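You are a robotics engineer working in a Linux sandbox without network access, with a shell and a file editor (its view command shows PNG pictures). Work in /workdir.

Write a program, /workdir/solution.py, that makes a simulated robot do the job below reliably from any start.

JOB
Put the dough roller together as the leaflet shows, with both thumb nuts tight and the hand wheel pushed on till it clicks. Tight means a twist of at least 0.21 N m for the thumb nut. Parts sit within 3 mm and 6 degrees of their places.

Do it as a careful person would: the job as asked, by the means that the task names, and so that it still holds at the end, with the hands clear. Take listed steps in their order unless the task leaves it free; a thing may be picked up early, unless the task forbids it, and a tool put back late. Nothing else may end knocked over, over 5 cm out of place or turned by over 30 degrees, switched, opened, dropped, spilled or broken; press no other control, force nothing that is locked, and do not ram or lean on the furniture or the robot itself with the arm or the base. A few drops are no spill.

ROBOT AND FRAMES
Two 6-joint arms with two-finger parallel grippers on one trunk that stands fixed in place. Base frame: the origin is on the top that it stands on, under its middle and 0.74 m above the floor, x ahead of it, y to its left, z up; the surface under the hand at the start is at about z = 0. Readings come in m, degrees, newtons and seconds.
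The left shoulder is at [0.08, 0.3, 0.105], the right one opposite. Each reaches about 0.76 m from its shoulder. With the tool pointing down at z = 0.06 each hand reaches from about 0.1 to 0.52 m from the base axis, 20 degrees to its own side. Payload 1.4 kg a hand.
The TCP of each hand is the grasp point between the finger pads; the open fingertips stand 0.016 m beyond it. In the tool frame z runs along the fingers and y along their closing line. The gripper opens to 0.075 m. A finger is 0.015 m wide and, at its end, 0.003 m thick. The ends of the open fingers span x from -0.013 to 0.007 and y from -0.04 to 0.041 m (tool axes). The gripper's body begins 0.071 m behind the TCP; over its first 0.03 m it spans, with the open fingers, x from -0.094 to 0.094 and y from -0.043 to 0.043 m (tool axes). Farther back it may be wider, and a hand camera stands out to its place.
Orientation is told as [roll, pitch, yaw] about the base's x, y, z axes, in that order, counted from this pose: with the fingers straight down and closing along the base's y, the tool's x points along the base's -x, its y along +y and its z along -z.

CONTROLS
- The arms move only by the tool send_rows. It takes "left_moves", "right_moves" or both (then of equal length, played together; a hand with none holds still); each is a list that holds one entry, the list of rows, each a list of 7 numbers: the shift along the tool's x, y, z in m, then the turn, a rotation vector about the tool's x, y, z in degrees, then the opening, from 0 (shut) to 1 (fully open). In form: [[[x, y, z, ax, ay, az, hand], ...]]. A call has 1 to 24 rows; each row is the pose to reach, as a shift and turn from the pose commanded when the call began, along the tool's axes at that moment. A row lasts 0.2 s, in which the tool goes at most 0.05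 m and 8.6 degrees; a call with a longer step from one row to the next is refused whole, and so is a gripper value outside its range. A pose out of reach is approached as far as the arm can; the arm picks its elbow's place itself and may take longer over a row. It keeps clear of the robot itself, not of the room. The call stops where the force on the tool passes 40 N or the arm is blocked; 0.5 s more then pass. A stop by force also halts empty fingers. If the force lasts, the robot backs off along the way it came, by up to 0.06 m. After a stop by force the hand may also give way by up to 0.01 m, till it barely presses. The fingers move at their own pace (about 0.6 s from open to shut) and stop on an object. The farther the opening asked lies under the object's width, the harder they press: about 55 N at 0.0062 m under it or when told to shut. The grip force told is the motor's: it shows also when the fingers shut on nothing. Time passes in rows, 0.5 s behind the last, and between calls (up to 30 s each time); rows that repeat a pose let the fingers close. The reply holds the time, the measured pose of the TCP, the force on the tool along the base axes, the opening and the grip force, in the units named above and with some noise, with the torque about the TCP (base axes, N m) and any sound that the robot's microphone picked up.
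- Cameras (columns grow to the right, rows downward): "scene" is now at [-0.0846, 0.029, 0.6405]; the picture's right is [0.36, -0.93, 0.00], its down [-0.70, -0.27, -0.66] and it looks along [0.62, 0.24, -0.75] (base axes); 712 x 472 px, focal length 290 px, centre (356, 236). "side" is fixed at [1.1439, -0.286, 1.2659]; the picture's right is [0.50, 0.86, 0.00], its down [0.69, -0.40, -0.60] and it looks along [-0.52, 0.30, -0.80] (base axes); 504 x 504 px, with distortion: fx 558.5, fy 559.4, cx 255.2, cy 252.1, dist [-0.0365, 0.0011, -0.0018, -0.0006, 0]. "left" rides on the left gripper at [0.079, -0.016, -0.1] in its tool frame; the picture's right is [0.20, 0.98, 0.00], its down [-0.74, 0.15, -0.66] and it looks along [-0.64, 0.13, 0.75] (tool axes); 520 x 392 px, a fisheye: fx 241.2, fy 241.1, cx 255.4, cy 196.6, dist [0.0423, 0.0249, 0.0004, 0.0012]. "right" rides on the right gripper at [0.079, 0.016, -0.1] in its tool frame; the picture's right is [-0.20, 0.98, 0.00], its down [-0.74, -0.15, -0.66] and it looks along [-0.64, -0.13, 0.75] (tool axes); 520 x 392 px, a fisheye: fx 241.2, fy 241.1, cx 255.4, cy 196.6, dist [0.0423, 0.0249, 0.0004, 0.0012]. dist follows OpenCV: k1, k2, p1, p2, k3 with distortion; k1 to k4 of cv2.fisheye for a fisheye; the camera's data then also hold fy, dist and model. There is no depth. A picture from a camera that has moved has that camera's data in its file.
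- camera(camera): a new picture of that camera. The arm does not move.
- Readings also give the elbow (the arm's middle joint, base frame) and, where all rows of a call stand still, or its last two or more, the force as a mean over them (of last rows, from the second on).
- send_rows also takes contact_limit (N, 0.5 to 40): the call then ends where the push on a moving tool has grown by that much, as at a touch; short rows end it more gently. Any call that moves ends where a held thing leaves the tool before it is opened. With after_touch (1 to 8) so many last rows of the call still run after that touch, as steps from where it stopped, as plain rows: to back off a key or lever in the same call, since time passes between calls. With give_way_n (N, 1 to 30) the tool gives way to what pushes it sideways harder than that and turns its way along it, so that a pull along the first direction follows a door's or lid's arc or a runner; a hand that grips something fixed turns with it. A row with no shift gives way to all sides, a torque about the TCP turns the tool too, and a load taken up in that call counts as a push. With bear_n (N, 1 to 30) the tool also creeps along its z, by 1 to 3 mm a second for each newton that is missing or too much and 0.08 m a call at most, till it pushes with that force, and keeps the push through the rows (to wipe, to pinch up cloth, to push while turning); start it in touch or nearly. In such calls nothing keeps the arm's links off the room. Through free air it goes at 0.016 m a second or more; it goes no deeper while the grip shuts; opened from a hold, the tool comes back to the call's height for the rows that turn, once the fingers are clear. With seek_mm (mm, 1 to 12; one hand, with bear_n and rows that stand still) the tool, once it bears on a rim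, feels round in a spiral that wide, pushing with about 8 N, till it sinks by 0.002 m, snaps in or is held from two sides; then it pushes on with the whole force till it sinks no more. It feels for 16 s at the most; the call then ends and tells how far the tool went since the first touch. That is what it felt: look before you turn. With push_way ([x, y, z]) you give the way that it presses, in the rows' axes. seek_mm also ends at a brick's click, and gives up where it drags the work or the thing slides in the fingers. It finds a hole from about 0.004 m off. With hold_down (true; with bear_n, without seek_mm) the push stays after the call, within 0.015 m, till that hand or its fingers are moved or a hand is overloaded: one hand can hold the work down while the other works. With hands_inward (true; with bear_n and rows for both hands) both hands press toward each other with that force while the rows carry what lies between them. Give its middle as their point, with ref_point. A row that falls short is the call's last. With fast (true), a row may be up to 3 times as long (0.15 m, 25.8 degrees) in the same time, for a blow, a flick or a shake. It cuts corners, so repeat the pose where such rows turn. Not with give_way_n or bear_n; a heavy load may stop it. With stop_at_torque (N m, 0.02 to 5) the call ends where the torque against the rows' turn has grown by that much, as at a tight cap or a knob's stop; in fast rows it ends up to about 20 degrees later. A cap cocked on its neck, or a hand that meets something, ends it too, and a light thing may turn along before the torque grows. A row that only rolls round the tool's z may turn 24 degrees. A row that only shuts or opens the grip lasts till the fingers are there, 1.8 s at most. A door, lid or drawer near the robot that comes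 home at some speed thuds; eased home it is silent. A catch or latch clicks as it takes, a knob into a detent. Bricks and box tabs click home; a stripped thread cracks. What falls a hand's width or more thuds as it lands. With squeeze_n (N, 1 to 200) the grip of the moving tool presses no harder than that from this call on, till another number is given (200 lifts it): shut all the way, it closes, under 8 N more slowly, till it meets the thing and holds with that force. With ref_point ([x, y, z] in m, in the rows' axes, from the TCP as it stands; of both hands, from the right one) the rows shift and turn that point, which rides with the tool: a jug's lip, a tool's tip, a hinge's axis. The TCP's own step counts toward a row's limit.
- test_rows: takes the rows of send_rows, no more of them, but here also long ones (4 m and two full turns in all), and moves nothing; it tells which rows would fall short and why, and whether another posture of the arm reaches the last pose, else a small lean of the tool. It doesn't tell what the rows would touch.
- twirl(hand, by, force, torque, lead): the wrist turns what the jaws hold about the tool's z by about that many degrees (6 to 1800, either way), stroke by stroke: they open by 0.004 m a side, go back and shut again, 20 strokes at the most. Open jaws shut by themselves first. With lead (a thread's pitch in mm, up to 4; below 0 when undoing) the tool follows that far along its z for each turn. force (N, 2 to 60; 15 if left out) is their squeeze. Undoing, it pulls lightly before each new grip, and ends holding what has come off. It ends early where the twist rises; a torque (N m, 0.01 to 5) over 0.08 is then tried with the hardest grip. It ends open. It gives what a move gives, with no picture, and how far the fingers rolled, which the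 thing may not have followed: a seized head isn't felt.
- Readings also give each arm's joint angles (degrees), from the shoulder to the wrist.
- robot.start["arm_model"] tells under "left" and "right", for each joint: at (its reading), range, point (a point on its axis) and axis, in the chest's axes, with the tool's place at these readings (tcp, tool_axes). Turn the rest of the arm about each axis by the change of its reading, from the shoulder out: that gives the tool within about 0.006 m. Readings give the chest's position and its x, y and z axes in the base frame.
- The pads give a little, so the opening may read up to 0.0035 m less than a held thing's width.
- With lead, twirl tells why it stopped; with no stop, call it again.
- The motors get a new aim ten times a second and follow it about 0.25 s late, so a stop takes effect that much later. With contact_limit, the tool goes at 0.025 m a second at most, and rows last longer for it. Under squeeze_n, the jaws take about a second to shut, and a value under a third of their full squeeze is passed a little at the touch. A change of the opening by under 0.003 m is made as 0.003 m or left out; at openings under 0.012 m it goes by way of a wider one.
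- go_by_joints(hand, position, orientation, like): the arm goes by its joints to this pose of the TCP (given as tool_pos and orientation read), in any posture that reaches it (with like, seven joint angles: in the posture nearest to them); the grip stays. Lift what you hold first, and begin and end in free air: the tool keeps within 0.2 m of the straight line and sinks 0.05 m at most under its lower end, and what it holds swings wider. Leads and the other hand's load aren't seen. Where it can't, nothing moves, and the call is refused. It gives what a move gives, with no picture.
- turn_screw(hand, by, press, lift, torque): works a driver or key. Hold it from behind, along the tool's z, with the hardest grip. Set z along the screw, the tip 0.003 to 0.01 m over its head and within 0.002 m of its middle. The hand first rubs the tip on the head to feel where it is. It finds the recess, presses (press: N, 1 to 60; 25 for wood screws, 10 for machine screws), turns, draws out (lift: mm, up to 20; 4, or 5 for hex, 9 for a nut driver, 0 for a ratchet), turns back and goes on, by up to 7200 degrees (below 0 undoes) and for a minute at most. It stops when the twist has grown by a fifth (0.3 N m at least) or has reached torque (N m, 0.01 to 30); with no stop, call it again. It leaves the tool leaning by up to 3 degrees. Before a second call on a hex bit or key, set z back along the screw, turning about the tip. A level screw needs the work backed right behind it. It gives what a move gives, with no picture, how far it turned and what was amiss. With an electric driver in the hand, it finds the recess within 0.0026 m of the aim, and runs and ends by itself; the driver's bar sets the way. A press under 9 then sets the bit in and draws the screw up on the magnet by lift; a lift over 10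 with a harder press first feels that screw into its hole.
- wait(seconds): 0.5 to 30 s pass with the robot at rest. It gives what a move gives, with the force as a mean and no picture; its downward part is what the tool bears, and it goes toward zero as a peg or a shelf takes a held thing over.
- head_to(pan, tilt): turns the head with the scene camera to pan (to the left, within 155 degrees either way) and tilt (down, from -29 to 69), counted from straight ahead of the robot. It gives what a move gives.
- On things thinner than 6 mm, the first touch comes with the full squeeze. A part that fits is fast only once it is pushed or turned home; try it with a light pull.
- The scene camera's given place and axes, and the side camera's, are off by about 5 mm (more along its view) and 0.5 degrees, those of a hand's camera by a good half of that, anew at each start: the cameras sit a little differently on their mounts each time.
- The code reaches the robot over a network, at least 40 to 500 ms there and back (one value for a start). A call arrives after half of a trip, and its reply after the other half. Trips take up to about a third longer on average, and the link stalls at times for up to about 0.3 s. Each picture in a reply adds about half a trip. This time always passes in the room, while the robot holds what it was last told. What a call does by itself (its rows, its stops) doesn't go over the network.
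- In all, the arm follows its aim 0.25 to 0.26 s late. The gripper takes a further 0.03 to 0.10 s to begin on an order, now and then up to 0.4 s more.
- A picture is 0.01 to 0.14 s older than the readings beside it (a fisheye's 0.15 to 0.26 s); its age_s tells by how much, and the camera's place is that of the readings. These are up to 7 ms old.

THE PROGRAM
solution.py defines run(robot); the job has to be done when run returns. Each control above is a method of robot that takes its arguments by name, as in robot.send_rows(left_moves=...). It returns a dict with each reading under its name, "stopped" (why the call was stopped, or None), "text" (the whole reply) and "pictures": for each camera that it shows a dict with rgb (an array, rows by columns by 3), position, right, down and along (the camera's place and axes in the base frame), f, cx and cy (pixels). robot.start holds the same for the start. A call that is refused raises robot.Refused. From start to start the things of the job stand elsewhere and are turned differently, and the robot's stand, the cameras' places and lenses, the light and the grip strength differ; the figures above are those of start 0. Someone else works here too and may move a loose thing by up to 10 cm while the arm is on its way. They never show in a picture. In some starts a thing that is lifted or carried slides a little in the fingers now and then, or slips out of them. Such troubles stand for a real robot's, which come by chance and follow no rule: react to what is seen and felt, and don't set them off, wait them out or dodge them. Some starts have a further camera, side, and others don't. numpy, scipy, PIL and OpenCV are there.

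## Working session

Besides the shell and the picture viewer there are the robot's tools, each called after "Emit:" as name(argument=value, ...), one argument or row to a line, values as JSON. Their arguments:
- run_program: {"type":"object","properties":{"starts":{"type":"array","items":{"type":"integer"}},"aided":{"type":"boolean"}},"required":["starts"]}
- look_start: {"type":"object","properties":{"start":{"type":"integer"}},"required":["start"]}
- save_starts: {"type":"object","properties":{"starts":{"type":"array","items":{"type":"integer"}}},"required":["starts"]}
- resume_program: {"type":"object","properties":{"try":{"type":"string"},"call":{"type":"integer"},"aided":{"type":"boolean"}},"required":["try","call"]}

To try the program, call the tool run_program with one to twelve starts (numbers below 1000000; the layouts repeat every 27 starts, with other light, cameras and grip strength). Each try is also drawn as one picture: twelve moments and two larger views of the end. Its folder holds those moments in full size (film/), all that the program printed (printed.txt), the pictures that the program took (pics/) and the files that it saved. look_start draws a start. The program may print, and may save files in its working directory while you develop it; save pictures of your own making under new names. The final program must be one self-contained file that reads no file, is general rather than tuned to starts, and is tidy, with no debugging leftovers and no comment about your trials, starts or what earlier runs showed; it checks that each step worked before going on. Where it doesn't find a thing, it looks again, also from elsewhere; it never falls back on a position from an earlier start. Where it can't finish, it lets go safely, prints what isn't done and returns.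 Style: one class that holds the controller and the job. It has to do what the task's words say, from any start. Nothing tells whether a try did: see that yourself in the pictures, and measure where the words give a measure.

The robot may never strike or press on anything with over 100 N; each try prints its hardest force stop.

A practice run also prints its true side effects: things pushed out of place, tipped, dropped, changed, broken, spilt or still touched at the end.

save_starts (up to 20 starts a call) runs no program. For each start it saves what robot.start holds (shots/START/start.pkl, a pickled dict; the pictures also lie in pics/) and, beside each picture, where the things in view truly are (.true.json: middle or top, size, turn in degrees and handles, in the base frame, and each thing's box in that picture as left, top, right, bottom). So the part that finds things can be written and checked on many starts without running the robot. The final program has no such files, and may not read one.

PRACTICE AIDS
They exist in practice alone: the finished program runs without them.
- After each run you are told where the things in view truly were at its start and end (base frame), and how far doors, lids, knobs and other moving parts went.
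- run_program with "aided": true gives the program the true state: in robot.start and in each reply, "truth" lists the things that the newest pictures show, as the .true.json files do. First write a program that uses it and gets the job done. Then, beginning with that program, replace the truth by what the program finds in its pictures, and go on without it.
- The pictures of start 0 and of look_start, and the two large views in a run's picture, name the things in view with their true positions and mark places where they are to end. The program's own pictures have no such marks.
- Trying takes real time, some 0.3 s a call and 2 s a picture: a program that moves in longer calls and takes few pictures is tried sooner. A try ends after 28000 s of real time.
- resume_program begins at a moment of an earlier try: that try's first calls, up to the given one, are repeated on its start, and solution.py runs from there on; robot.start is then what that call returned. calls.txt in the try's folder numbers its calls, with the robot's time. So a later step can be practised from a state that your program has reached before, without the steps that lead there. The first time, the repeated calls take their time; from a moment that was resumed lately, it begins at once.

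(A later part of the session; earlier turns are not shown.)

```bash
cd /workdir && cat src/f_control.py
```

```text
# ---------------------------------------------------------------- the controller and the job

PLAY = rad([0.5, 1.1, 1.0, 1.2, 1.1, 0.8])          # how far a joint's aim must lead before friction lets it go
SCATTER = rad([0.15, 0.2, 0.3, 0.15, 0.1, 0.1])     # how exactly a joint then stops
STIFFNESS = np.array([80.0, 80, 80, 10, 10, 10])    # N m per radian
UNMODELLED = np.diag(np.r_[rad([0.2] * 6), 0, 0] ** 2)
LIFT = np.array([0.0, -1, 0, 0, 0, 0])
TOUCH, MARGIN = 0.0015, 0.025


class Trouble(Exception):
    """Something that the job can't get past."""


class Assembler:
    def __init__(self, robot):
        self.robot = robot
        self.arms = [Record(name=name, side=side, held=None, opening=FULL_OPENING, lead=np.array([-PLAY, PLAY]),
                            error=np.zeros(8), doubt=np.diag(np.r_[rad([1.5, 1.2, 1.2, 3.5, 2, 2]), 0.006, 0.006] ** 2))
                     for name, side in (("left", 1), ("right", -1))]
        self.things, self.fitted, self.fixtures, self.mistaken = [], [], [], []
        self.frame = None
        self.take(robot.start)

    # ------------------------------------------------------------ where the arms are
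    # A posture holds the joints as the motors read them. `error` is what the cameras show them to be off by.

    def take(self, reply):
        self.reply = reply
        for arm in self.arms:
            R = Rotation.from_euler("xyz", reply[arm.name + "_orientation"], degrees=True).as_matrix() @ DOWN
            arm.q, arm.width = inverse(arm.side, pose(R, reply[arm.name + "_tool_pos"])), reply[arm.name + "_width"]
            if np.isnan(arm.q).any():
                angles = np.delete(reply[arm.name + "_joint angles"], 2) - 90 * np.eye(6)[4]
                arm.q = rad(angles) * [-arm.side, 1, 1, 1, arm.side, -arm.side]

    def tool(self, arm, q=None):
        return shift([*arm.error[6:], 0]) @ forward(arm.side, (arm.q if q is None else q) + arm.error[:6])[0]

    def posture(self, arm, T):
        return inverse(arm.side, shift([*-arm.error[6:], 0]) @ T) - arm.error[:6]

    def motion(self, arm, point, q=None):
        """How each joint moves and turns a point that rides with the tool."""
        return jacobian(arm.side, (arm.q if q is None else q) + arm.error[:6], point - [*arm.error[6:], 0])

    def balls(self, arm, q, width):
        T, points, _ = forward(arm.side, q + arm.error[:6])
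        hand = hand_balls(arm.side, width)
        P = apply(T, hand[:, :3])
        hand = np.concatenate([P, np.broadcast_to(hand[:, 3:], P.shape[:-1] + (1,))], -1)
        return np.concatenate([hand, link_balls(points)], -2) + [*arm.error[6:], 0, 0]

    def obstacles(self, without=None):
        return self.fixtures + [(SHAPES[t.kind], t.pose) for t in self.things + self.fitted
                                if t is not without and not any(t is arm.held for arm in self.arms)]

    def room(self, arm, q, width, without=None, floor=-0.01):
        """For each posture, how far the arm and what it holds stay from everything else."""
        balls = self.balls(arm, q, width)
        if arm.held and arm.held is not without:
            P = SHAPES[arm.held.kind].P
            P = apply(self.tool(arm, q) @ arm.held.grip, P[::len(P) // 250 + 1])
            balls = np.concatenate([balls, np.concatenate([P, 0 * P[..., :1]], -1)], -2)
        height = (balls[..., 2] - balls[..., 3]).min(-1) - floor
        return np.minimum(height, room_for(balls[..., :3], balls[..., 3], self.obstacles(without)))

    # ------------------------------------------------------------ moving

    def bend(self, arm, q, force, point):
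        """How far the aim must lie beyond a posture for this force at a point."""
        return np.asarray(force) @ self.motion(arm, point, q)[:3] / STIFFNESS

    def sag(self, arm, q):
        if not arm.held:
            return 0 * q
        return self.bend(arm, q, 9.8 * HANDLING[arm.held.kind].mass * Z, (self.tool(arm, q) @ arm.held.grip)[:3, 3])

    def rest(self, arm, q):
        """The aim at which no joint wants to leave a posture."""
        return q + arm.lead.mean(0) + self.sag(arm, q)

    def anchor(self, arm):
        """Sets the aim anew where the arm stands, since rows count from the aim."""
        arm.aim = np.clip(self.rest(arm, arm.q), LOW + 0.01, HIGH - 0.01)
        T = forward(arm.side, arm.aim)[0]
        self.take(self.robot.go_by_joints(
            hand=arm.name, position=T[:3, 3].tolist(), like=list(self.reply[arm.name + "_joint angles"]),
            orientation=Rotation.from_matrix(T[:3, :3] @ DOWN).as_euler("xyz", degrees=True).tolist()))

    def play(self, arm, aims, pace=1.0, **options):
        """Leads the arm's aim through these joint angles. False if something stopped it."""
        rows = [arm.aim]
        for aim in np.clip(aims, LOW + 0.002, HIGH - 0.002):
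            T = forward(arm.side, np.linspace(rows[-1], aim, 9))[0]
            steps = gap(T[:-1], T[1:])
            count = 8 * max(norm(steps[:, :3], axis=1).max() / 0.045, norm(steps[:, 3:], axis=1).max() / rad(7.2),
                            np.abs(aim - rows[-1]).max() / rad(80)) / pace
            rows += list(np.linspace(rows[-1], aim, int(count) + 2)[1:])
        for first in range(1, len(rows), 24):
            part = np.array(rows[first - 1:first + 24])
            T = forward(arm.side, part)[0]
            steps = gap(np.eye(4), inv(T[0]) @ T[1:])
            moves = np.column_stack([steps[:, :3], np.degrees(steps[:, 3:]), [arm.opening / FULL_OPENING] * len(steps)])
            self.take(self.robot.send_rows(**{arm.name + "_moves": [moves.tolist()]}, **options))
            arm.aim = part[-1]
            if self.reply["stopped"] or "out of reach" in self.reply["text"]:
                self.anchor(arm)
                return False
        return True

    def follow(self, arm, path, pace=1.0, pause=0, push=0.0, free=True):
        """Goes through postures, leading each joint by its play, and relaxes at the end."""
        aims, last, way = [], arm.q, np.zeros(6)
        for q in path:
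            before, way = way, np.where(np.abs(q - last) > rad(0.03), np.sign(q - last), 0)
            lead = arm.lead.mean(0) + way * (arm.lead[1] - arm.lead[0]) / 2
            if (way != before).any():
                aims.append(last + lead + self.sag(arm, last))
            aims += [q + lead + self.sag(arm, q)] * (1 + pause)
            last, run = q, np.abs(q - last)
        aims += [aims[-1] + push] * (3 - pause) + [self.rest(arm, last)]
        arrived = self.play(arm, aims, pace)
        if arrived and free:
            miss = np.clip(last - arm.q, -0.025, 0.025) * (run > rad(0.6)) * (0.2 if run.max() < rad(25) else 0.07)
            arm.lead += miss * [1 + (way < 0), 1 + (way > 0)]
        return arrived

    def glide(self, arm, T, pace=0.5, **options):
        """Takes the tool straight to a pose."""
        start = self.tool(arm)
        path = self.posture(arm, between(start, T, int(norm(T[:3, 3] - start[:3, 3]) / 0.02) + 1))
        if np.isnan(path[-1]).any():
            return False
        return self.follow(arm, path[~np.isnan(path).any(1)], pace, **options)

    def trim(self, arm, T, point, tolerance, tries=3):
        """Brings the tool to a pose with as few joints as will do. `point` (tool frame) is what has to be right.

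        Friction allows no small steps, so a joint takes a run-up for them. True if the tool had to be moved."""
        scale = 1 / np.sqrt(np.diag(tolerance))
        for done in range(tries):
            here = self.tool(arm) @ shift(point)
            miss = gap(here, T @ shift(point)) * scale
            J, options = self.motion(arm, here[:3, 3]) * scale[:, None], []
            for used in np.array(list(product((False, True), repeat=6))):
                change = np.zeros(6)
                change[used] = np.linalg.solve(J[:, used].T @ J[:, used] + 400 * np.eye(used.sum()), J[:, used].T @ miss)
                change = np.clip(arm.q + change, LOW + 0.02, HIGH - 0.02) * used - arm.q * used
                options.append((norm(miss - J @ change) ** 2 + norm(J * SCATTER * used) ** 2 + 0.5 * used.any(), change))
            change = min(options, key=lambda option: option[0])[1]
            if np.abs(miss).max() < 1 or not change.any():
                return done > 0
            run_up = -np.sign(change) * rad(0.8) * (np.abs(change) < rad(0.7))
            self.follow(arm, [arm.q + run_up] * int(run_up.any()) + [arm.q + change], pause=1)
        return True

    def route(self, arm, goal):
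        """Postures that lead to the goal clear of everything: straight, over the top, or by a detour."""
        start, random = arm.q, np.random.default_rng(0)
        ends = self.room(arm, np.array([start, goal]), arm.opening, floor=0.04)

        def shortfall(path):
            q = np.vstack([np.linspace(a, b, int(np.abs(b - a).max() / 0.025) + 2) for a, b in zip([start] + path, path)])
            P = self.tool(arm, q)[:, :3, 3]
            gone = np.r_[0, np.cumsum(norm(np.diff(P, axis=0), axis=1))]
            need = np.minimum(MARGIN, np.minimum(ends[0] + 0.15 * gone, ends[1] + 0.15 * (gone[-1] - gone)) - 0.002)
            return (need - self.room(arm, q, arm.opening, floor=0.04)).max()

        def routes():
            yield [goal]
            for a, b in sorted(product(range(5), repeat=2), key=sum)[1:]:
                yield [start + rad(10) * a * LIFT] * (a > 0) + [goal + rad(10) * b * LIFT] * (b > 0) + [goal]
            for _ in range(150):
                via = [q + random.uniform(5, 35) * rad(LIFT + random.normal(size=6) * [0.3, 0, 0.5, 0.7, 0.5, 0.7]) for q in (start, goal)]
                yield [np.clip(q, LOW + 0.05, HIGH - 0.05) for q in via] + [goal]

        best = (np.inf, None)
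        for count, path in enumerate(routes()):
            best = min(best, (shortfall(path), path), key=lambda option: option[0])
            if best[0] <= (0.003 if count > 24 else 0):
                break
        return best[1]

    def travel(self, arm, goal):
        """Goes to a posture, with the other arm out of the way."""
        other = self.arms[arm is self.arms[0]]
        if other.q[0] * other.side < 1.2 or self.tool(other)[2, 3] < 0.18:
            self.follow(other, self.route(other, self.parked(other)), pause=1)
        if np.abs(arm.q - goal).max() > 0.04:
            self.follow(arm, self.route(arm, goal), pause=1)

    def parked(self, arm, heading=75):
        return rad([heading * arm.side, -15, 95, 82, 0, 0])

    def set_fingers(self, arm, opening):
        arm.opening = min(opening, FULL_OPENING)
        self.play(arm, [arm.aim] * 2)

    def relax(self, arm):
        self.play(arm, [self.rest(arm, arm.q)])

    def rise(self, arm, height, way=Z):
        """Moves the tool straight up, or as nearly so as the joints allow."""
        if not self.glide(arm, shift(height * way) @ self.tool(arm)) or self.reply["stopped"]:
            self.follow(arm, [arm.q + LIFT * height / 0.4], 0.5)

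    # ------------------------------------------------------------ looking

    def look(self, arm):
        return self.hand_view(arm, self.robot.camera(camera=arm.name)["pictures"][arm.name])

    def hand_view(self, arm, picture):
        view = view_of(picture)
        hide_hand(view, arm.side, arm.width, arm.mount)
        view.pose, view.tints = self.tool(arm) @ arm.mount, tints_of(view)
        return view

    def look_round(self, pan, tilt):
        self.take(self.robot.head_to(pan=pan, tilt=tilt))
        return self.robot.camera(camera="scene")["pictures"]["scene"]

    def scene_view(self, picture):
        view = view_of(picture)
        for arm in self.arms:
            hide_balls(view, self.balls(arm, arm.q, arm.width))
        view.tints = tints_of(view)
        return view

    def screens(self, arm, view, without):
        """What may hide a thing in this view, in the camera's frame."""
        eye = inv(view.pose)
        screens = [(shape, eye @ T) for shape, T in self.obstacles() if T is not without and shape is not SHAPES["leaflet"]]
        return screens + ([(SHAPES[arm.held.kind], inv(arm.mount) @ arm.held.grip)] if arm and arm.held else [])

    def sight(self, arm, view, shape, T, doubt):
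        """Fits a thing that stands at about T, and learns from it how far the arm's readings are off."""
        H = -np.kron(np.eye(2), T[:3, :3].T) @ np.column_stack([self.motion(arm, T[:3, 3]), np.eye(6)[:, :2]])
        spread = H @ (arm.doubt + UNMODELLED) @ H.T + doubt
        expected, others = inv(view.pose) @ T, self.screens(arm, view, T)
        found = fit(view, shape, expected, spread, others)
        if found.quality < 0.85:
            found = max(found, fit(view, shape, climb(view, shape, expected[None], 2 * spread)[0], spread, others, expected),
                        key=lambda f: f.quality)
        d = gap(np.eye(4), inv(expected) @ found.pose)
        found.surprise = d @ np.linalg.solve(spread, d)
        if found.quality < 0.55 or found.support < 25 or found.surprise > 40:
            return None
        gain = arm.doubt @ H.T @ np.linalg.inv(spread)
        arm.error = arm.error + gain @ d
        arm.doubt = arm.doubt - gain @ (spread - np.linalg.inv(found.information + np.linalg.inv(spread))) @ gain.T + 0.02 * UNMODELLED
        view.pose = self.tool(arm) @ arm.mount
        return view.pose @ found.pose

    def sight_frame(self, arm, view):
        seen = self.sight(arm, view, SHAPES["frame"], self.frame, variance(0.5, 0.5, 0.3, 0.05, 0.05, 0.1))
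        if seen is not None:
            arm.frame = seen
        return seen is not None

    def sight_held(self, arm, view):
        """Finds how the held part sits in the fingers."""
        thing, eye = arm.held, inv(arm.mount)
        shape, expected = SHAPES[thing.kind], eye @ thing.grip
        close = Record(**vars(view) | {"free": view.whole, "sees": lambda P: past_fingers(apply(arm.mount, P), arm.mount[:3, 3], arm.width)})
        others = [(other, inv(view.pose) @ T) for other, T in self.obstacles()]
        back = inv(thing.grip)
        carry = np.kron(np.eye(2), back[:3, :3])
        carry[:3, 3:] = np.cross(back[:3, 3], back[:3, :3].T).T
        spread = carry @ variance(2, 1, 2, 1.5, 4, 1.5) @ carry.T
        found = fit(close, shape, expected, spread, others)
        if found.quality < 0.8:
            found = max(found, fit(close, shape, expected, spread, others, wide=True),
                        fit(close, shape, climb(view, shape, expected[None], 6 * spread)[0], spread, others), key=lambda f: f.quality)
        if found.quality > 0.55:
            thing.grip = arm.mount @ found.pose
        return found.quality > 0.55
```

```bash
cd /workdir && cat src/g_job.py src/h_work.py
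```

```text
    # ------------------------------------------------------------ finding the parts

    def open_table(self, P):
        """Which places may hold a loose part."""
        free = (np.abs(apply(inv(self.frame), P)[:, :2]) > [0.104, 0.14]).any(1) & (norm(P[:, :2], axis=1) > 0.07)
        reach = np.min([norm((P - arm_base(arm.side))[:, :2], axis=1) for arm in self.arms], 0)
        for shape, T in self.fixtures:
            if shape is SHAPES["leaflet"]:
                free &= (apply(inv(T), P)[:, 0] < 0) | (np.abs(apply(inv(T), P)[:, 1]) > 0.212)
        return free & (reach > 0.07) & (reach < 0.8)

    def forget(self, thing):
        self.things = [t for t in self.things if t is not thing]

    def missing(self, family):
        return sum(len(seats) for kind, seats in STEPS if kind in family) - sum(t.kind in family for t in self.things + self.fitted)

    def identify(self, view, family, T):
        """Which of two look-alikes stands at a pose, and which way round. The kind is None if the view doesn't tell."""
        if len(family) == 1:
            return family[0], T
        across = np.linspace(-1, 1, 21)[:, None, None]
        if family == ROLLERS:
            gear = 0.021 * (np.sin(across) * X + np.cos(across) * Z) + 0.1385 * Y
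            ends = [read(view, T @ turn, gear) for turn in HALF_TURN]
            dark = [end.tints[BLACK] - end.colour[:, 0].mean() / 200 if end.seen else -0.3 for end in ends]
            if abs(dark[0] - dark[1]) < 0.15:
                return None, T
            T = T @ HALF_TURN[np.argmax(dark)]
            line = read(view, T, 0.013 * across * X + np.outer([-0.144, -0.148, -0.152], Y))
        else:
            line = read(view, T, 0.0095 * across * X + np.outer([-0.004, 0, 0.004], Y) + 0.02 * Z)
        striped = norm(np.ptp(line.colour, axis=0)) > 0.25 * (line.colour[:, 0].mean() + 25)
        wanted = [kind for kind in family if self.missing([kind]) > 0]
        return family[1 - striped] if line.seen else wanted[0] if len(wanted) == 1 else None, T

    def survey(self, view, centre=(0.3, 0.1), radius=0.7):
        """Adds the loose parts that this view shows and that aren't known yet."""
        for shape, T in self.fixtures[:1]:
            for solid in shape.solids[1:]:
                hide(view, apply(inv(view.pose) @ T, solid.mid + solid.half * list(product((-1, 1), repeat=3))), 1)
        for family in FAMILIES:
            if self.missing(family) <= 0:
                continue
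            for found in spot(view, family[0], np.array(centre), radius, len(family) * 2 + 2, self.open_table):
                P = apply(found.pose, SHAPES[family[0]].P[::10])
                taken = room_for(P[None], 0.0, self.obstacles())[0] < 0.002
                known = any(kind in family and norm(place - found.pose[:3, 3]) < 0.02 for kind, place in self.mistaken)
                if self.missing(family) > 0 and not taken and not known and found.quality > 0.65 and found.colour > 0.5:
                    kind, T = self.identify(view, family, found.pose)
                    if kind:
                        self.things.append(Record(kind=kind, pose=T))

    def search(self, kinds):
        """Looks about, with the head and then with the hands, till all loose parts of these kinds are known."""
        left, right = self.arms
        for pan, heading in ((15, 145), (-35, 145), (35, -80)):
            if self.missing(kinds) > 0:
                self.travel(right, rad([-130, 20, 62, 80, 0, 0]))
                self.travel(left, rad([heading, 45, 25, 80, 0, 0]))
                self.survey(self.scene_view(self.look_round(pan, 55)))
        for arm, heading in ((left, -40), (right, 20), (left, 45), (right, 65), (left, -85), (left, 0), (left, 85), (right, -10)):
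            if not any(t.kind in kinds for t in self.things):
                self.travel(arm, self.parked(arm, heading * arm.side))
                self.survey(self.look(arm))
        if not any(t.kind in kinds for t in self.things):
            raise Trouble(f"no {kinds[0]} was found")

    def confirm(self, arm, view, thing):
        """Finds a loose part anew from close by; it may have been moved, or mistaken."""
        family = next(f for f in FAMILIES if thing.kind in f)
        shape, level = SHAPES[thing.kind], np.kron(np.eye(2), thing.pose[:3, :3].T)
        doubt = level @ variance(7, 7, 0.7, 0.3, 0.3, 5) @ level.T
        seen = self.sight(arm, view, shape, thing.pose, doubt)
        if seen is None:
            self.forget(thing)
            return False
        thing.pose = seen
        if family != ROLLERS:
            self.forget(thing)
            thing.kind = self.identify(view, family, seen)[0] or thing.kind
            self.things.append(thing)
        return True

    # ------------------------------------------------------------ planning

    def ease(self, arm, tools):
        """How well each tool pose suits the joints: 0 at best, and -inf if it can't be reached."""
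        q = self.posture(arm, tools)
        slack = np.nan_to_num(np.minimum(q - LOW, HIGH - q).min(-1), nan=-1)
        return np.where(slack > rad(2), -ramp(slack, rad(10), rad(2)) ** 2, -np.inf)

    def merit(self, arm, tools, width, thing):
        """The same, with the room round the hand."""
        merit = self.ease(arm, tools)
        able = np.isfinite(merit)
        if able.any():
            room = self.room(arm, self.posture(arm, tools[able]), width, thing)
            merit[able] += np.where(room > TOUCH, -2 * ramp(room, 0.01, TOUCH) ** 2, -np.inf)
        return merit

    def taking(self, arm, thing, T):
        """The merit of each grasp of a part that stands at T."""
        how = HANDLING[thing.kind]
        return sum(self.merit(arm, shift(rise * Z) @ T @ how.grasps, min(how.width + 0.02, FULL_OPENING), thing) for rise in (0, 0.05)) / 2

    def release(self, arm, thing, seats, grasps):
        """How far short of its seat a part has to be let go with these grasps, and the merit of that."""
        how = HANDLING[thing.kind]
        falls = np.arange(0, how.fall + 1e-6, 0.003)
        merit = np.array([self.merit(arm, self.frame @ shift(fall * how.way) @ seats @ grasps, how.width + 0.005, thing) - 25 * fall
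                          for fall in falls])
        return falls[merit.argmax(0)], merit.max(0)

    def giving(self, arm, thing, seat):
        """For each grasp, the best way round to put the part in, and its merit."""
        how = HANDLING[thing.kind]
        seats = seat @ how.turns
        above = self.frame @ shift((how.above - 0.01) * how.way) @ seats[:, None] @ how.grasps
        merit = self.ease(arm, above) - how.turn_cost[:, None]
        turn, grasp = np.nonzero(merit >= np.maximum(np.sort(merit, 0)[-min(4, len(seats))], -99))
        merit[:] = -np.inf
        if len(turn):
            merit[turn, grasp] = (self.merit(arm, above[turn, grasp], how.width, thing) - how.turn_cost[turn]
                                  + self.release(arm, thing, seats[turn], how.grasps[grasp])[1])
        return seats[merit.argmax(0)], merit.max(0) - how.cost

    def plan(self, thing, gives):
        """The best way to take a part: straight to its seat, or first to a place on the table where it can be."""
        how = HANDLING[thing.kind]
        takes = [self.taking(arm, thing, thing.pose) for arm in self.arms]
        direct = np.array([take + give for take, (_, give) in zip(takes, gives)])
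        k, grasp = np.unravel_index(direct.argmax(), direct.shape)
        best = Record(merit=direct.max(), arm=self.arms[k], thing=thing, grasp=how.grasps[grasp], seat=gives[k][0][grasp], stop=None)
        if best.merit > max(give.max() for _, give in gives) - 1.5 or thing.kind not in ("bearing", "block", "cap", "nut", "plate", "bridge"):
            return best
        spots = np.array(list(product(np.arange(0.12, 0.5, 0.04), np.arange(-0.3, 0.7, 0.04), np.arange(0, np.pi, np.pi / 8))))
        stops = planar(*spots[self.open_table(spots * [1, 1, 0])].T)
        P = SHAPES[thing.kind].P
        room = room_for(apply(stops, P[::len(P) // 40]), 0.0, self.obstacles(thing), 0.04)
        stops, room = stops[room > 0.025], room[room > 0.025]

        def rated(merits):
            return np.array([[self.ease(arm, stops @ how.grasps[n]) + merit[n] for n in np.argsort(-merit)[:12]]
                             for arm, merit in zip(self.arms, merits)]).max((0, 1))

        firsts, seconds = [take - how.cost / 4 for take in takes], [give for _, give in gives]
        rough = rated(firsts) + rated(seconds) + 20 * room - norm(stops[:, :3, 3] - self.frame[:3, 3] + 0.15 * X, axis=1)
        for stop in stops[np.argsort(-rough)[:12 * np.isfinite(rough).any()]]:
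            there = np.array([self.taking(arm, thing, stop) for arm in self.arms])
            first = there + firsts
            merit = first.max() + (there + seconds).max() - 1.5
            if merit > best.merit + 0.1:
                k, grasp = np.unravel_index(first.argmax(), first.shape)
                best = Record(merit=merit, arm=self.arms[k], thing=thing, grasp=how.grasps[grasp], seat=None, stop=stop)
        return best

    # ------------------------------------------------------------ taking a part and putting it down

    def holding(self, arm):
        """Whether the fingers still have their part. One that is lost will be sought anew."""
        if arm.held and abs(arm.width - HANDLING[arm.held.kind].width) > 0.006:
            self.forget(arm.held)
            arm.held = None
        return arm.held is not None

    def pick(self, plan):
        arm, thing, kind, expected = plan.arm, plan.thing, plan.thing.kind, plan.thing.pose
        arm.opening = FULL_OPENING
        self.travel(arm, self.posture(arm, shift(0.05 * Z) @ expected @ plan.grasp))
        view = self.look(arm)
        if not self.confirm(arm, view, thing):
            self.survey(view, expected[:3, 3], 0.15)
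            return False
        grasp = thing.pose @ plan.grasp
        width = min(HANDLING[kind].width + 0.02, FULL_OPENING)
        if thing.kind != kind or not np.isfinite(self.merit(arm, grasp[None], width, thing)[0]):
            return False
        arm.opening = width
        for height, slack in ((0.02, 8), (0, 2)):
            self.glide(arm, shift(height * Z) @ grasp)
            self.trim(arm, shift(height * Z) @ grasp, TIP, variance(2.5, 2.5, slack, 1.5, 1.5, 2), 2)
        self.set_fingers(arm, 0)
        thing.grip = inv(plan.grasp @ twist(gap(np.eye(4), inv(grasp) @ self.tool(arm)) * [1, 0, 1, 0, 1, 0]))
        arm.held = thing
        self.holding(arm)
        self.rise(arm, 0.05)
        return self.holding(arm)

    def let_go(self, arm, way=Z):
        """Opens the fingers a little, and draws them off the part."""
        thing, arm.held = arm.held, None
        thing.pose = self.tool(arm) @ thing.grip
        self.relax(arm)
        self.set_fingers(arm, HANDLING[thing.kind].width + 0.007)
        self.rise(arm, 0.05, way)

    def put_down(self, arm, stop):
        thing = arm.held
        self.travel(arm, self.posture(arm, shift(0.04 * Z) @ stop @ inv(thing.grip)))
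        if self.holding(arm):
            self.sight_held(arm, self.look(arm))
            for height in (0.012, -0.012):
                self.glide(arm, shift(height * Z) @ stop @ inv(thing.grip), 0.2, free=False)
            self.let_go(arm)
            thing.pose = planar(*thing.pose[:2, 3], yaw_of(thing.pose))

    # ------------------------------------------------------------ putting a part in

    def tool_at(self, arm, seat, height):
        """Where the tool is when its part is that far from a seat."""
        return arm.frame @ shift(height * HANDLING[arm.held.kind].way) @ seat @ inv(arm.held.grip)

    def height(self, arm, seat):
        return (inv(arm.frame) @ self.tool(arm) @ arm.held.grip - seat)[:3, 3] @ HANDLING[arm.held.kind].way

    def swung(self, arm, q, height):
        """A posture raised by the shoulder alone, which leaves all other joints where friction holds them."""
        return q + LIFT * height / (self.motion(arm, (self.tool(arm, q) @ arm.held.grip)[:3, 3], q)[2] @ LIFT)

    def line_up(self, arm, seat):
        """Brings the held part right above where it engages, by sight."""
        how = HANDLING[arm.held.kind]
        for _ in range(4):
            view = self.look(arm)
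            if not self.holding(arm):
                return False
            self.sight_held(arm, view)
            self.sight_frame(arm, view)
            entry = self.posture(arm, self.tool_at(arm, seat, how.entry))
            if np.isnan(entry).any():
                return False
            hover = self.tool(arm, self.swung(arm, entry, 0.006))
            if self.height(arm, seat) > how.entry + 0.015:
                self.glide(arm, hover)
            elif not self.trim(arm, hover, arm.held.grip[:3, 3], how.tolerance):
                break
        return True

    def let_down(self, arm, seat):
        """Lowers the part to where it may be let go. False if it doesn't go in."""
        how = HANDLING[arm.held.kind]
        self.follow(arm, [self.swung(arm, arm.q, how.entry - 0.008 - self.height(arm, seat))], 0.15, free=False)
        if self.height(arm, seat) > how.entry - 0.004:
            return False
        fall = self.release(arm, arm.held, seat[None], inv(arm.held.grip)[None])[0][0]
        self.glide(arm, self.tool_at(arm, seat, fall if fall else -0.005), 0.2, free=False)
        return self.height(arm, seat) < fall + 0.0045

    def inspect(self, arm, thing):
        """How far a fitted part is from its seat, by sight; None if it isn't seen there."""
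        view = self.look(arm)
        self.sight_frame(arm, view)
        expected = inv(view.pose) @ arm.frame @ inv(self.frame) @ thing.pose
        found = fit(view, SHAPES[thing.kind], expected, variance(2, 3, 4, 3, 3, 2), self.screens(arm, view, thing.pose))
        return gap(view.pose @ expected, view.pose @ found.pose) if found.quality > 0.5 else None

    def put_in(self, arm, seat):
        thing = arm.held
        how = HANDLING[thing.kind]
        self.travel(arm, self.posture(arm, self.tool_at(arm, seat, how.above)))
        for nudge in (0, 0.0015, -0.0015, 0.003, -0.003):
            if not self.line_up(arm, shift(nudge * X) @ seat):
                return False
            if self.let_down(arm, seat):
                self.let_go(arm)
                self.forget(thing)
                thing.pose = self.frame @ seat
                self.fitted.append(thing)
                self.inspect(arm, thing)
                return True
            self.glide(arm, self.tool_at(arm, seat, how.entry + 0.008))
        raise Trouble(f"the {thing.kind} doesn't go in")

    # ------------------------------------------------------------ the job

    def find_frame(self, picture):
        view = self.scene_view(picture)
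        for found in spot(view, "frame", np.array([0.38, 0.12]), 0.25, 2)[:1]:
            if found.quality > 0.65:
                self.frame = planar(*found.pose[:2, 3], wrap(yaw_of(found.pose), np.pi))
                self.fixtures = [(SHAPES["frame"], self.frame), (shape_of([rod(2, 0, 0, 45, 0, 650)], 0.05), np.eye(4))]

    def find_leaflet(self, view):
        for found in spot(view, "leaflet", apply(self.frame, [0.15, 0.15, 0]), 0.15, 3):
            if abs(wrap(yaw_of(found.pose) - yaw_of(self.frame))) < 0.5:
                self.fixtures.append((SHAPES["leaflet"], found.pose))
                return

    def get_ready(self):
        """Finds the frame, learns where the hands' cameras sit, and lifts the hands clear."""
        pictures = self.robot.start["pictures"]
        self.find_frame(pictures["scene"])
        for pan in (0, 40, -30):
            if self.frame is None:
                self.find_frame(self.look_round(pan, 50))
        if self.frame is None:
            raise Trouble("the roller's frame wasn't found")
        self.find_leaflet(self.scene_view(pictures["scene"]))
        for arm in self.arms:
            arm.mount, arm.frame = find_mount(view_of(pictures[arm.name]), arm.side, arm.width)[0], self.frame
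            self.sight_frame(arm, self.hand_view(arm, pictures[arm.name]))
            self.anchor(arm)
        self.search([kind for kind, _ in STEPS])

    def fit_part(self, kind, seat):
        for _ in range(10):
            if not any(t.kind == kind for t in self.things):
                self.search([kind])
            things = [t for t in self.things if t.kind == kind]
            gives = [self.giving(arm, things[0], seat) for arm in self.arms]
            plan = max((self.plan(thing, gives) for thing in things), key=lambda plan: plan.merit)
            if not np.isfinite(plan.merit):
                raise Trouble(f"the {kind} can't be reached")
            if not self.pick(plan):
                continue
            if plan.stop is not None:
                self.put_down(plan.arm, plan.stop)
            elif self.put_in(plan.arm, plan.seat):
                return
        raise Trouble(f"the {kind} couldn't be put in")

    def work(self):
        self.get_ready()
        for kind, seats in STEPS:
            for seat in seats[sum(t.kind == kind for t in self.fitted):]:
                self.fit_part(kind, seat)


def run(robot):
    Assembler(robot).work()
```

```bash
cd /workdir && cat dev/build.py dev/harness.py dev/fake.py dev/lib.py dev/mont.py
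```

```text
"""python3 dev/build.py [parts=N] [resume=state.pkl] [script=file] [v=1] | final"""
import sys,glob,base64
o=dict(a.split('=') for a in sys.argv[1:] if '=' in a)
s=''.join(open(f).read() for f in sorted(glob.glob('/workdir/src/*.py')))
if 'final' not in sys.argv:
    s+=open('/workdir/dev/harness.py').read()
    s+='\nPARTS, VERBOSE, RESUME = %s, %s, %r\n'%(o.get('parts',99),o.get('v',0),base64.b64encode(open(glob.glob(o['resume'])[0],'rb').read()).decode() if 'resume' in o else None)
    if 'script' in o: s+=open(o['script']).read()
compile(s,'s','exec');open('/workdir/solution.py','w').write(s)


# ================= dev harness
import pickle, base64, time, traceback, functools
np.set_printoptions(suppress=True, linewidth=200, precision=2)
MMDEG = np.array([1e3] * 3 + [180 / np.pi] * 3)
LOG = Record(calls=0, depth=0, view=None, drawn=[], t0=time.time(), parts=0, A=None)
COLS = [(0, 255, 0), (0, 255, 255), (255, 0, 255), (255, 255, 0)]


def say(*a):
    print("%4d" % LOG.calls + "  " * LOG.depth, *a, flush=True)


class Counted:
    def __init__(self, robot):
        self.r, self.start, self.Refused = robot, robot.start, robot.Refused

    def __getattr__(self, name):
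        def call(**k):
            out = getattr(self.r, name)(**k)
            LOG.calls += 1
            if out.get("stopped"):
                say("STOPPED", name, out["stopped"])
            if "out of reach" in out.get("text", ""):
                say("REACH", [l for l in out["text"].splitlines() if "out of reach" in l])
            for l in out.get("text", "").splitlines():
                if "sound" in l.lower() or "heard" in l.lower() or "microphone" in l.lower() or "left the" in l:
                    say("SOUND", l)
            return out
        return call


def overlay(view, shape, T, col):
    if LOG.view is not view.rgb:
        LOG.view, LOG.im = view.rgb, cv2.resize(view.rgb, None, fx=2, fy=2, interpolation=cv2.INTER_CUBIC)
    P = edges_in(view, shape, T)[0]
    if len(P):
        for u in (project(view, apply(T, P)) + .5) * 2 - .5:
            cv2.circle(LOG.im, (int(round(u[0])), int(round(u[1]))), 0, COLS[col], -1)
    cv2.imwrite("o%04d.jpg" % LOG.calls, (LOG.im[::-1, ::-1] if view.fisheye else LOG.im)[..., ::-1], [1, 88])


def traced(name, before=None, after=None):
    f = getattr(Assembler, name)

    def g(self, *a, **k):
        memo = before(self, *a, **k) if before else None
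        LOG.depth += 1
        try:
            out = f(self, *a, **k)
        finally:
            LOG.depth -= 1
        if after:
            after(self, out, memo, *a, **k)
        return out
    setattr(Assembler, name, g)


def dump(A, tag):
    kinds = {id(s): k for k, s in SHAPES.items()}
    d = {k: v for k, v in vars(A).items() if k not in ("robot", "reply", "fixtures", "get_ready")}
    d["fixtures"] = [(kinds.get(id(s)) or s, T) for s, T in A.fixtures]
    pickle.dump((LOG.calls, d, LOG.extra), open("s%04d_%s.pkl" % (LOG.calls, tag.replace(" ", "")), "wb"))


_fit = fit
def fit(*a, **k):
    LOG.fit = _fit(*a, **k)
    return LOG.fit


def force(A, arm):
    return "F %s w %.1f" % (np.round(A.reply[arm.name + "_ft_force"], 0), arm.width * 1e3)


def a_sight(A, out, memo, arm, view, shape, T, doubt):
    kind = next((k for k, s in SHAPES.items() if s is shape), "?")
    say("sight", arm.name, kind, "q %.2f n %d" % (LOG.fit.quality, LOG.fit.support), None if out is None else gap(T, out) * MMDEG,
        "err", np.degrees(arm.error[:6]), arm.error[6:] * 1e3)
    overlay(view, shape, inv(view.pose) @ (T if out is None else out), 2 * (out is None))


def a_held(A, out, memo, arm, view):
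    say("held", out, "q %.2f n %d" % (LOG.fit.quality, LOG.fit.support), gap(memo, arm.held.grip) * MMDEG)
    overlay(Record(**vars(view) | {"free": view.whole}), SHAPES[arm.held.kind], inv(arm.mount) @ arm.held.grip, 1)


DATA = []
def a_play(A, out, memo, arm, *a, **k):
    DATA.append((LOG.calls, arm.side, arm.held and arm.held.kind, arm.held and arm.held.grip, memo, arm.q, arm.aim, A.reply[arm.name + "_ft_force"], A.reply[arm.name + "_torque"]))
traced("play", lambda A, arm, *a, **k: arm.q, a_play)


def a_follow(A, out, memo, arm, path, *a, **k):
    if VERBOSE:
        say("follow", arm.name, len(path), "moved", np.degrees(path[-1] - memo), "miss", np.degrees(arm.q - path[-1]), force(A, arm))


def b_part(A, kind, seat):
    LOG.extra = None
    dump(A, kind)
    if LOG.parts >= PARTS:
        raise KeyboardInterrupt
    LOG.parts += 1
    say("=====", kind, seat[:3, 3] * 1e3, "clock", A.reply["clock"], "real %.0f" % (time.time() - LOG.t0))


def b_pick(A, p):
    say("pick", p.arm.name, p.thing.kind, "at", p.thing.pose[:3, 3] * 1e3, "yaw %.0f" % np.degrees(yaw_of(p.thing.pose)), "merit %.2f" % p.merit,
        "z", p.grasp[:3, 2], "stop", None if p.stop is None else p.stop[:2, 3])


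def b_put(A, arm, seat):
    LOG.extra = (arm.name, seat)
    dump(A, "put")
    say("put_in")


def a_down(A, out, memo, arm, seat):
    say("let_down", out, "at", gap(arm.frame @ seat, A.tool(arm) @ arm.held.grip) * MMDEG if arm.held else None, force(A, arm))


traced("sight", None, a_sight)
traced("sight_held", lambda A, arm, view: arm.held.grip, a_held)
traced("follow", lambda A, arm, *a, **k: arm.q, a_follow)
traced("fit_part", b_part)
traced("pick", b_pick, lambda A, out, m, p: say("picked", out, force(A, p.arm)))
traced("put_in", b_put, lambda A, out, m, *a: say("put", out))
def a_inspect(A, out, memo, arm, thing):
    say("inspect", thing.kind, "q %.2f n %d" % (LOG.fit.quality, LOG.fit.support), None if out is None else out * MMDEG)
    overlay(LOG.last, SHAPES[thing.kind], LOG.fit.pose, 1)
traced("inspect", None, a_inspect)
traced("hand_view", None, lambda A, out, *a: setattr(LOG, "last", out))
traced("put_down", lambda A, *a: say("put_down"))
traced("let_go", lambda A, *a: say("let_go"))
traced("let_down", lambda A, arm, seat: say("let_down from", gap(arm.frame @ seat, A.tool(arm) @ arm.held.grip) * MMDEG), a_down)
traced("trim", lambda A, arm, T, point, *a: gap(A.tool(arm) @ shift(point), T @ shift(point)) * MMDEG,
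       lambda A, out, m, arm, T, point, *a: say("trim", out, m, "->", gap(A.tool(arm) @ shift(point), T @ shift(point)) * MMDEG))
traced("route", None, lambda A, out, m, arm, goal: say("route", arm.name, len(out), "to", np.degrees(goal).round(0)))
traced("survey", None, lambda A, *a, **k: say("known", " ".join("%s(%d,%d)" % (t.kind[:5], *t.pose[:2, 3] * 1e3) for t in A.things)))


def run(robot):
    A = LOG.A = Assembler(Counted(robot))
    try:
        if RESUME:
            LOG.calls, d, extra = pickle.loads(base64.b64decode(RESUME))
            d["fixtures"] = [(SHAPES[s] if isinstance(s, str) else s, T) for s, T in d["fixtures"]]
            vars(A).update(d)
            A.get_ready = lambda: None
            if "left_tool_pos" in robot.start:
                A.take(robot.start)
            else:
                A.take(A.robot.wait(seconds=0.5))
            script(A, extra)
        else:
            A.work()
    except KeyboardInterrupt:
        say("dev stop")
    except Exception:
        traceback.print_exc(file=__import__("sys").stdout)
    LOG.extra = None
    dump(A, "end")
    pickle.dump(DATA, open("data.pkl", "wb"))
    say("lead", [np.degrees(a.lead) for a in A.arms], "clock", A.reply["clock"], "real %.0f" % (time.time() - LOG.t0))


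def script(A, extra):
    if extra:
        A.put_in(next(a for a in A.arms if a.name == extra[0]), extra[1])
    A.work()
exec(open('/workdir/dev/lib.py').read())
def reading(qs):
    d={'stopped':None}
    for (n,side),q in zip((('left',1),('right',-1)),qs):
        T=forward(side,q)[0];d[n+'_tool_pos']=T[:3,3];d[n+'_orientation']=Rotation.from_matrix(T[:3,:3]@DOWN).as_euler('xyz',degrees=True);d[n+'_width']=.075
    return d
PARK=[rad([135,10,75,70,0,0]),rad([-60,-10,85,70,0,0])]
def world(st):
    A=Assembler(Record(start=reading(PARK)));ps=[picture(f) for f in scenes(st)[-3:]]
    f=A.find_frame(ps[0]);vs=[A.scene_view(p) for p in ps];l=A.find_leaflet(vs[0])
    for v in (vs[1],vs[0],vs[2]): A.survey(v)
    return A,vs,f,l
def campose(p): return pose(rot(rotvec(np.array([p['right'],p['down'],p['along']]).T)),p['position'])
def replay010():
    d=pickle.load(open('/workdir/shots/0/start.pkl','rb'));A=Assembler(Record(start=d));A.find_frame(d['pictures']['scene'])
    for arm in A.arms:
        arm.told=inv(forward(arm.side,arm.q)[0])@campose(d['pictures'][arm.name]);arm.mount=find_mount(view_of(d['pictures'][arm.name]),arm.side,.075)[0]
    return A
def shot(A,path,width):
    p=picture(path);arm=A.arms['right' in path];arm.q=inverse(arm.side,campose(p)@inv(arm.told));arm.width=width
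    A.robot=Record(camera=lambda camera:{'pictures':{camera:p}});return arm,A.look(arm)
def state(f):
    A=Assembler(Record(start=reading(PARK)));n,d,extra=pickle.load(open(glob.glob(f)[0],'rb'))
    d["fixtures"] = [(SHAPES[s] if isinstance(s, str) else s, T) for s, T in d["fixtures"]];vars(A).update(d);return A,extra
import glob,json,pickle,sys,time
import os
_s=''.join(open(_f).read() for _f in sorted(glob.glob('/workdir/src/*.py')));open('/workdir/tmp/all.py','w').write(_s);exec(compile(_s,'/workdir/tmp/all.py','exec'))
np.set_printoptions(suppress=True,linewidth=170,precision=4)
def picture(path):
    d=json.load(open(path+'.json')); d['rgb']=cv2.imread(path+'.png')[...,::-1].copy(); return d
def sheet(ims,cols,out,gamma=1):
    h=max(i.shape[0] for i in ims);w=max(i.shape[1] for i in ims);rows=-(-len(ims)//cols)
    W=np.zeros((rows*h,cols*w,3),np.uint8)
    for k,im in enumerate(ims): W[k//cols*h:k//cols*h+im.shape[0],k%cols*w:k%cols*w+im.shape[1]]=im
    cv2.imwrite(out,(255*(W[...,::-1]/255.)**gamma).astype(np.uint8))
COLS=[(0,255,0),(0,255,255),(255,0,255),(255,255,0)]
def draw(view,items,sc=2,crop=None,occ=True):
    "items: (shape, pose in camera frame)"
    im=cv2.resize(view.rgb,None,fx=sc,fy=sc,interpolation=cv2.INTER_CUBIC);im=(255*(im/255.)**.8).astype(np.uint8);us=[]
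    for k,(sh,T) in enumerate(items):
        P=edges_in(view,sh,T,[it for j,it in enumerate(items) if j!=k] if occ else ())[0]
        if not len(P): us.append(np.zeros((0,2)));continue
        uv=project(view,apply(T,P));us.append(uv)
        for u in (uv+.5)*sc-.5: cv2.circle(im,(int(round(u[0])),int(round(u[1]))),0 if sc<4 else 1,COLS[k%4],-1)
    if crop is not None and len(us[0]):
        lo=np.maximum((us[0].min(0)-crop)*sc,0).astype(int);hi=((us[0].max(0)+crop)*sc).astype(int);im=im[lo[1]:hi[1],lo[0]:hi[0]]
    return im[::-1,::-1].copy() if view.fisheye else im
def tintim(v):
    C=np.array([[0,0,0],[255,255,255],[255,0,0],[0,80,255],[0,200,0],[255,200,0]]);im=np.clip(np.tensordot(v.tints,C,(0,0)),0,255).astype(np.uint8);im[v.free==0]//=4;im[v.free==0]+=40
    return im[::-1,::-1].copy() if v.fisheye else im
def scenes(st): return [f[:-4] for f in sorted(glob.glob(glob.glob(f'/workdir/runs/00[789]_start{st}/pics')[0]+'/*scene.png'))]
import sys,cv2,numpy as np
# usage: mont.py out cols scale rot files...
out,cols,sc,rot=sys.argv[1],int(sys.argv[2]),float(sys.argv[3]),int(sys.argv[4]); ims=[]
for f in sys.argv[5:]:
    im=cv2.imread(f)
    if rot and ('left' in f or 'right' in f): im=im[::-1,::-1]
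    im=cv2.resize(im,None,fx=sc,fy=sc,interpolation=cv2.INTER_CUBIC if sc>=1 else cv2.INTER_AREA)
    cv2.putText(im,f.split('/')[-1][:-4],(2,14),0,0.5,(0,255,255),1); ims.append(im)
h=max(i.shape[0] for i in ims);w=max(i.shape[1] for i in ims);rows=-(-len(ims)//cols)
W=np.zeros((rows*h,cols*w,3),np.uint8)
for k,im in enumerate(ims): W[k//cols*h:k//cols*h+im.shape[0],k%cols*w:k%cols*w+im.shape[1]]=im
cv2.imwrite(out,W)
```

View /workdir/runs/019_start0/o0133.jpg

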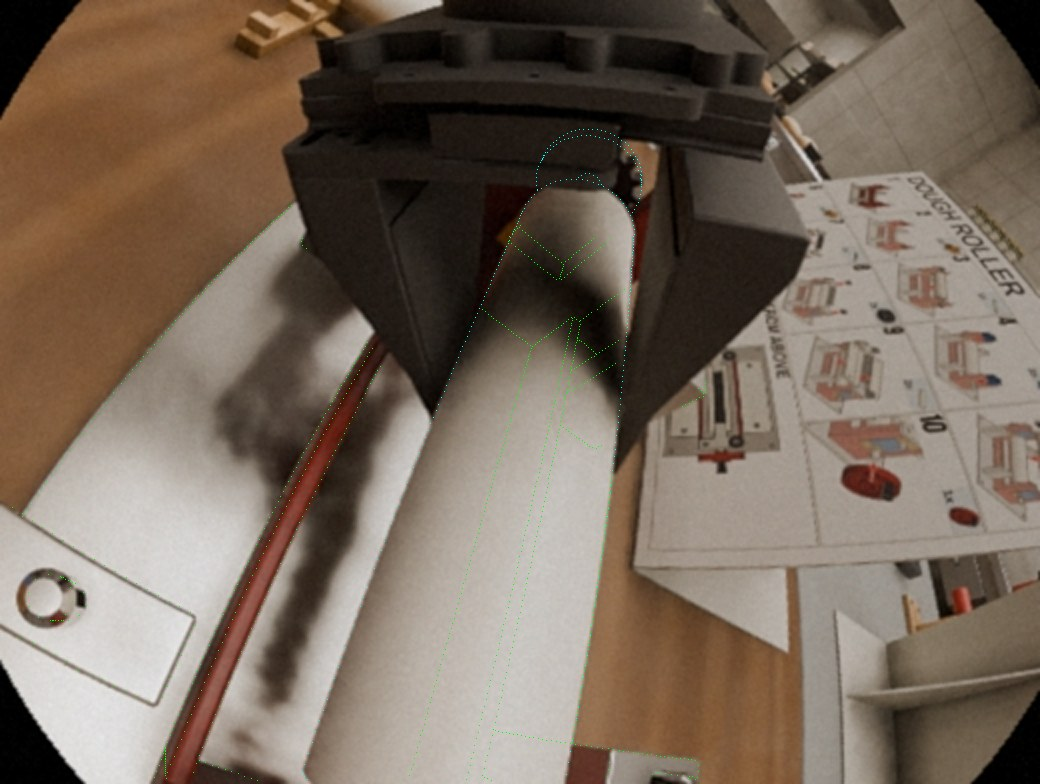

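```bash
cd /workdir && ls runs/019_start0/film; python3 -c "
import cv2
im=cv2.imread('runs/019_start0/film.png');print(im.shape)"; tail -30 runs/019_start0/calls.txt | cut -c1-220
```

```text
00_176s.png
01_189s.png
02_195s.png
03_207s.png
04_220s.png
05_233s.png
06_233s.png
07_246s.png
08_260s.png
09_276s.png
10_293s.png
11_306s.png
(1000, 1280, 3)
106 257.0 s send_rows
107 257.2 s camera
108 260.1 s send_rows
109 260.3 s camera
110 263.3 s send_rows
111 265.2 s send_rows
112 265.5 s camera
113 268.2 s send_rows
114 270.8 s send_rows
115 273.3 s send_rows
116 273.5 s camera
117 276.5 s send_rows
118 278.6 s send_rows
119 278.8 s camera
120 281.6 s send_rows
121 281.8 s camera
122 284.6 s send_rows
123 284.8 s camera
124 287.6 s send_rows
125 287.8 s camera
126 290.7 s send_rows
127 292.6 s send_rows
128 292.8 s camera
129 295.5 s send_rows
130 295.8 s camera
131 298.5 s send_rows
132 301.0 s send_rows
133 301.3 s camera
134 304.2 s send_rows
135 306.4 s send_rows
```

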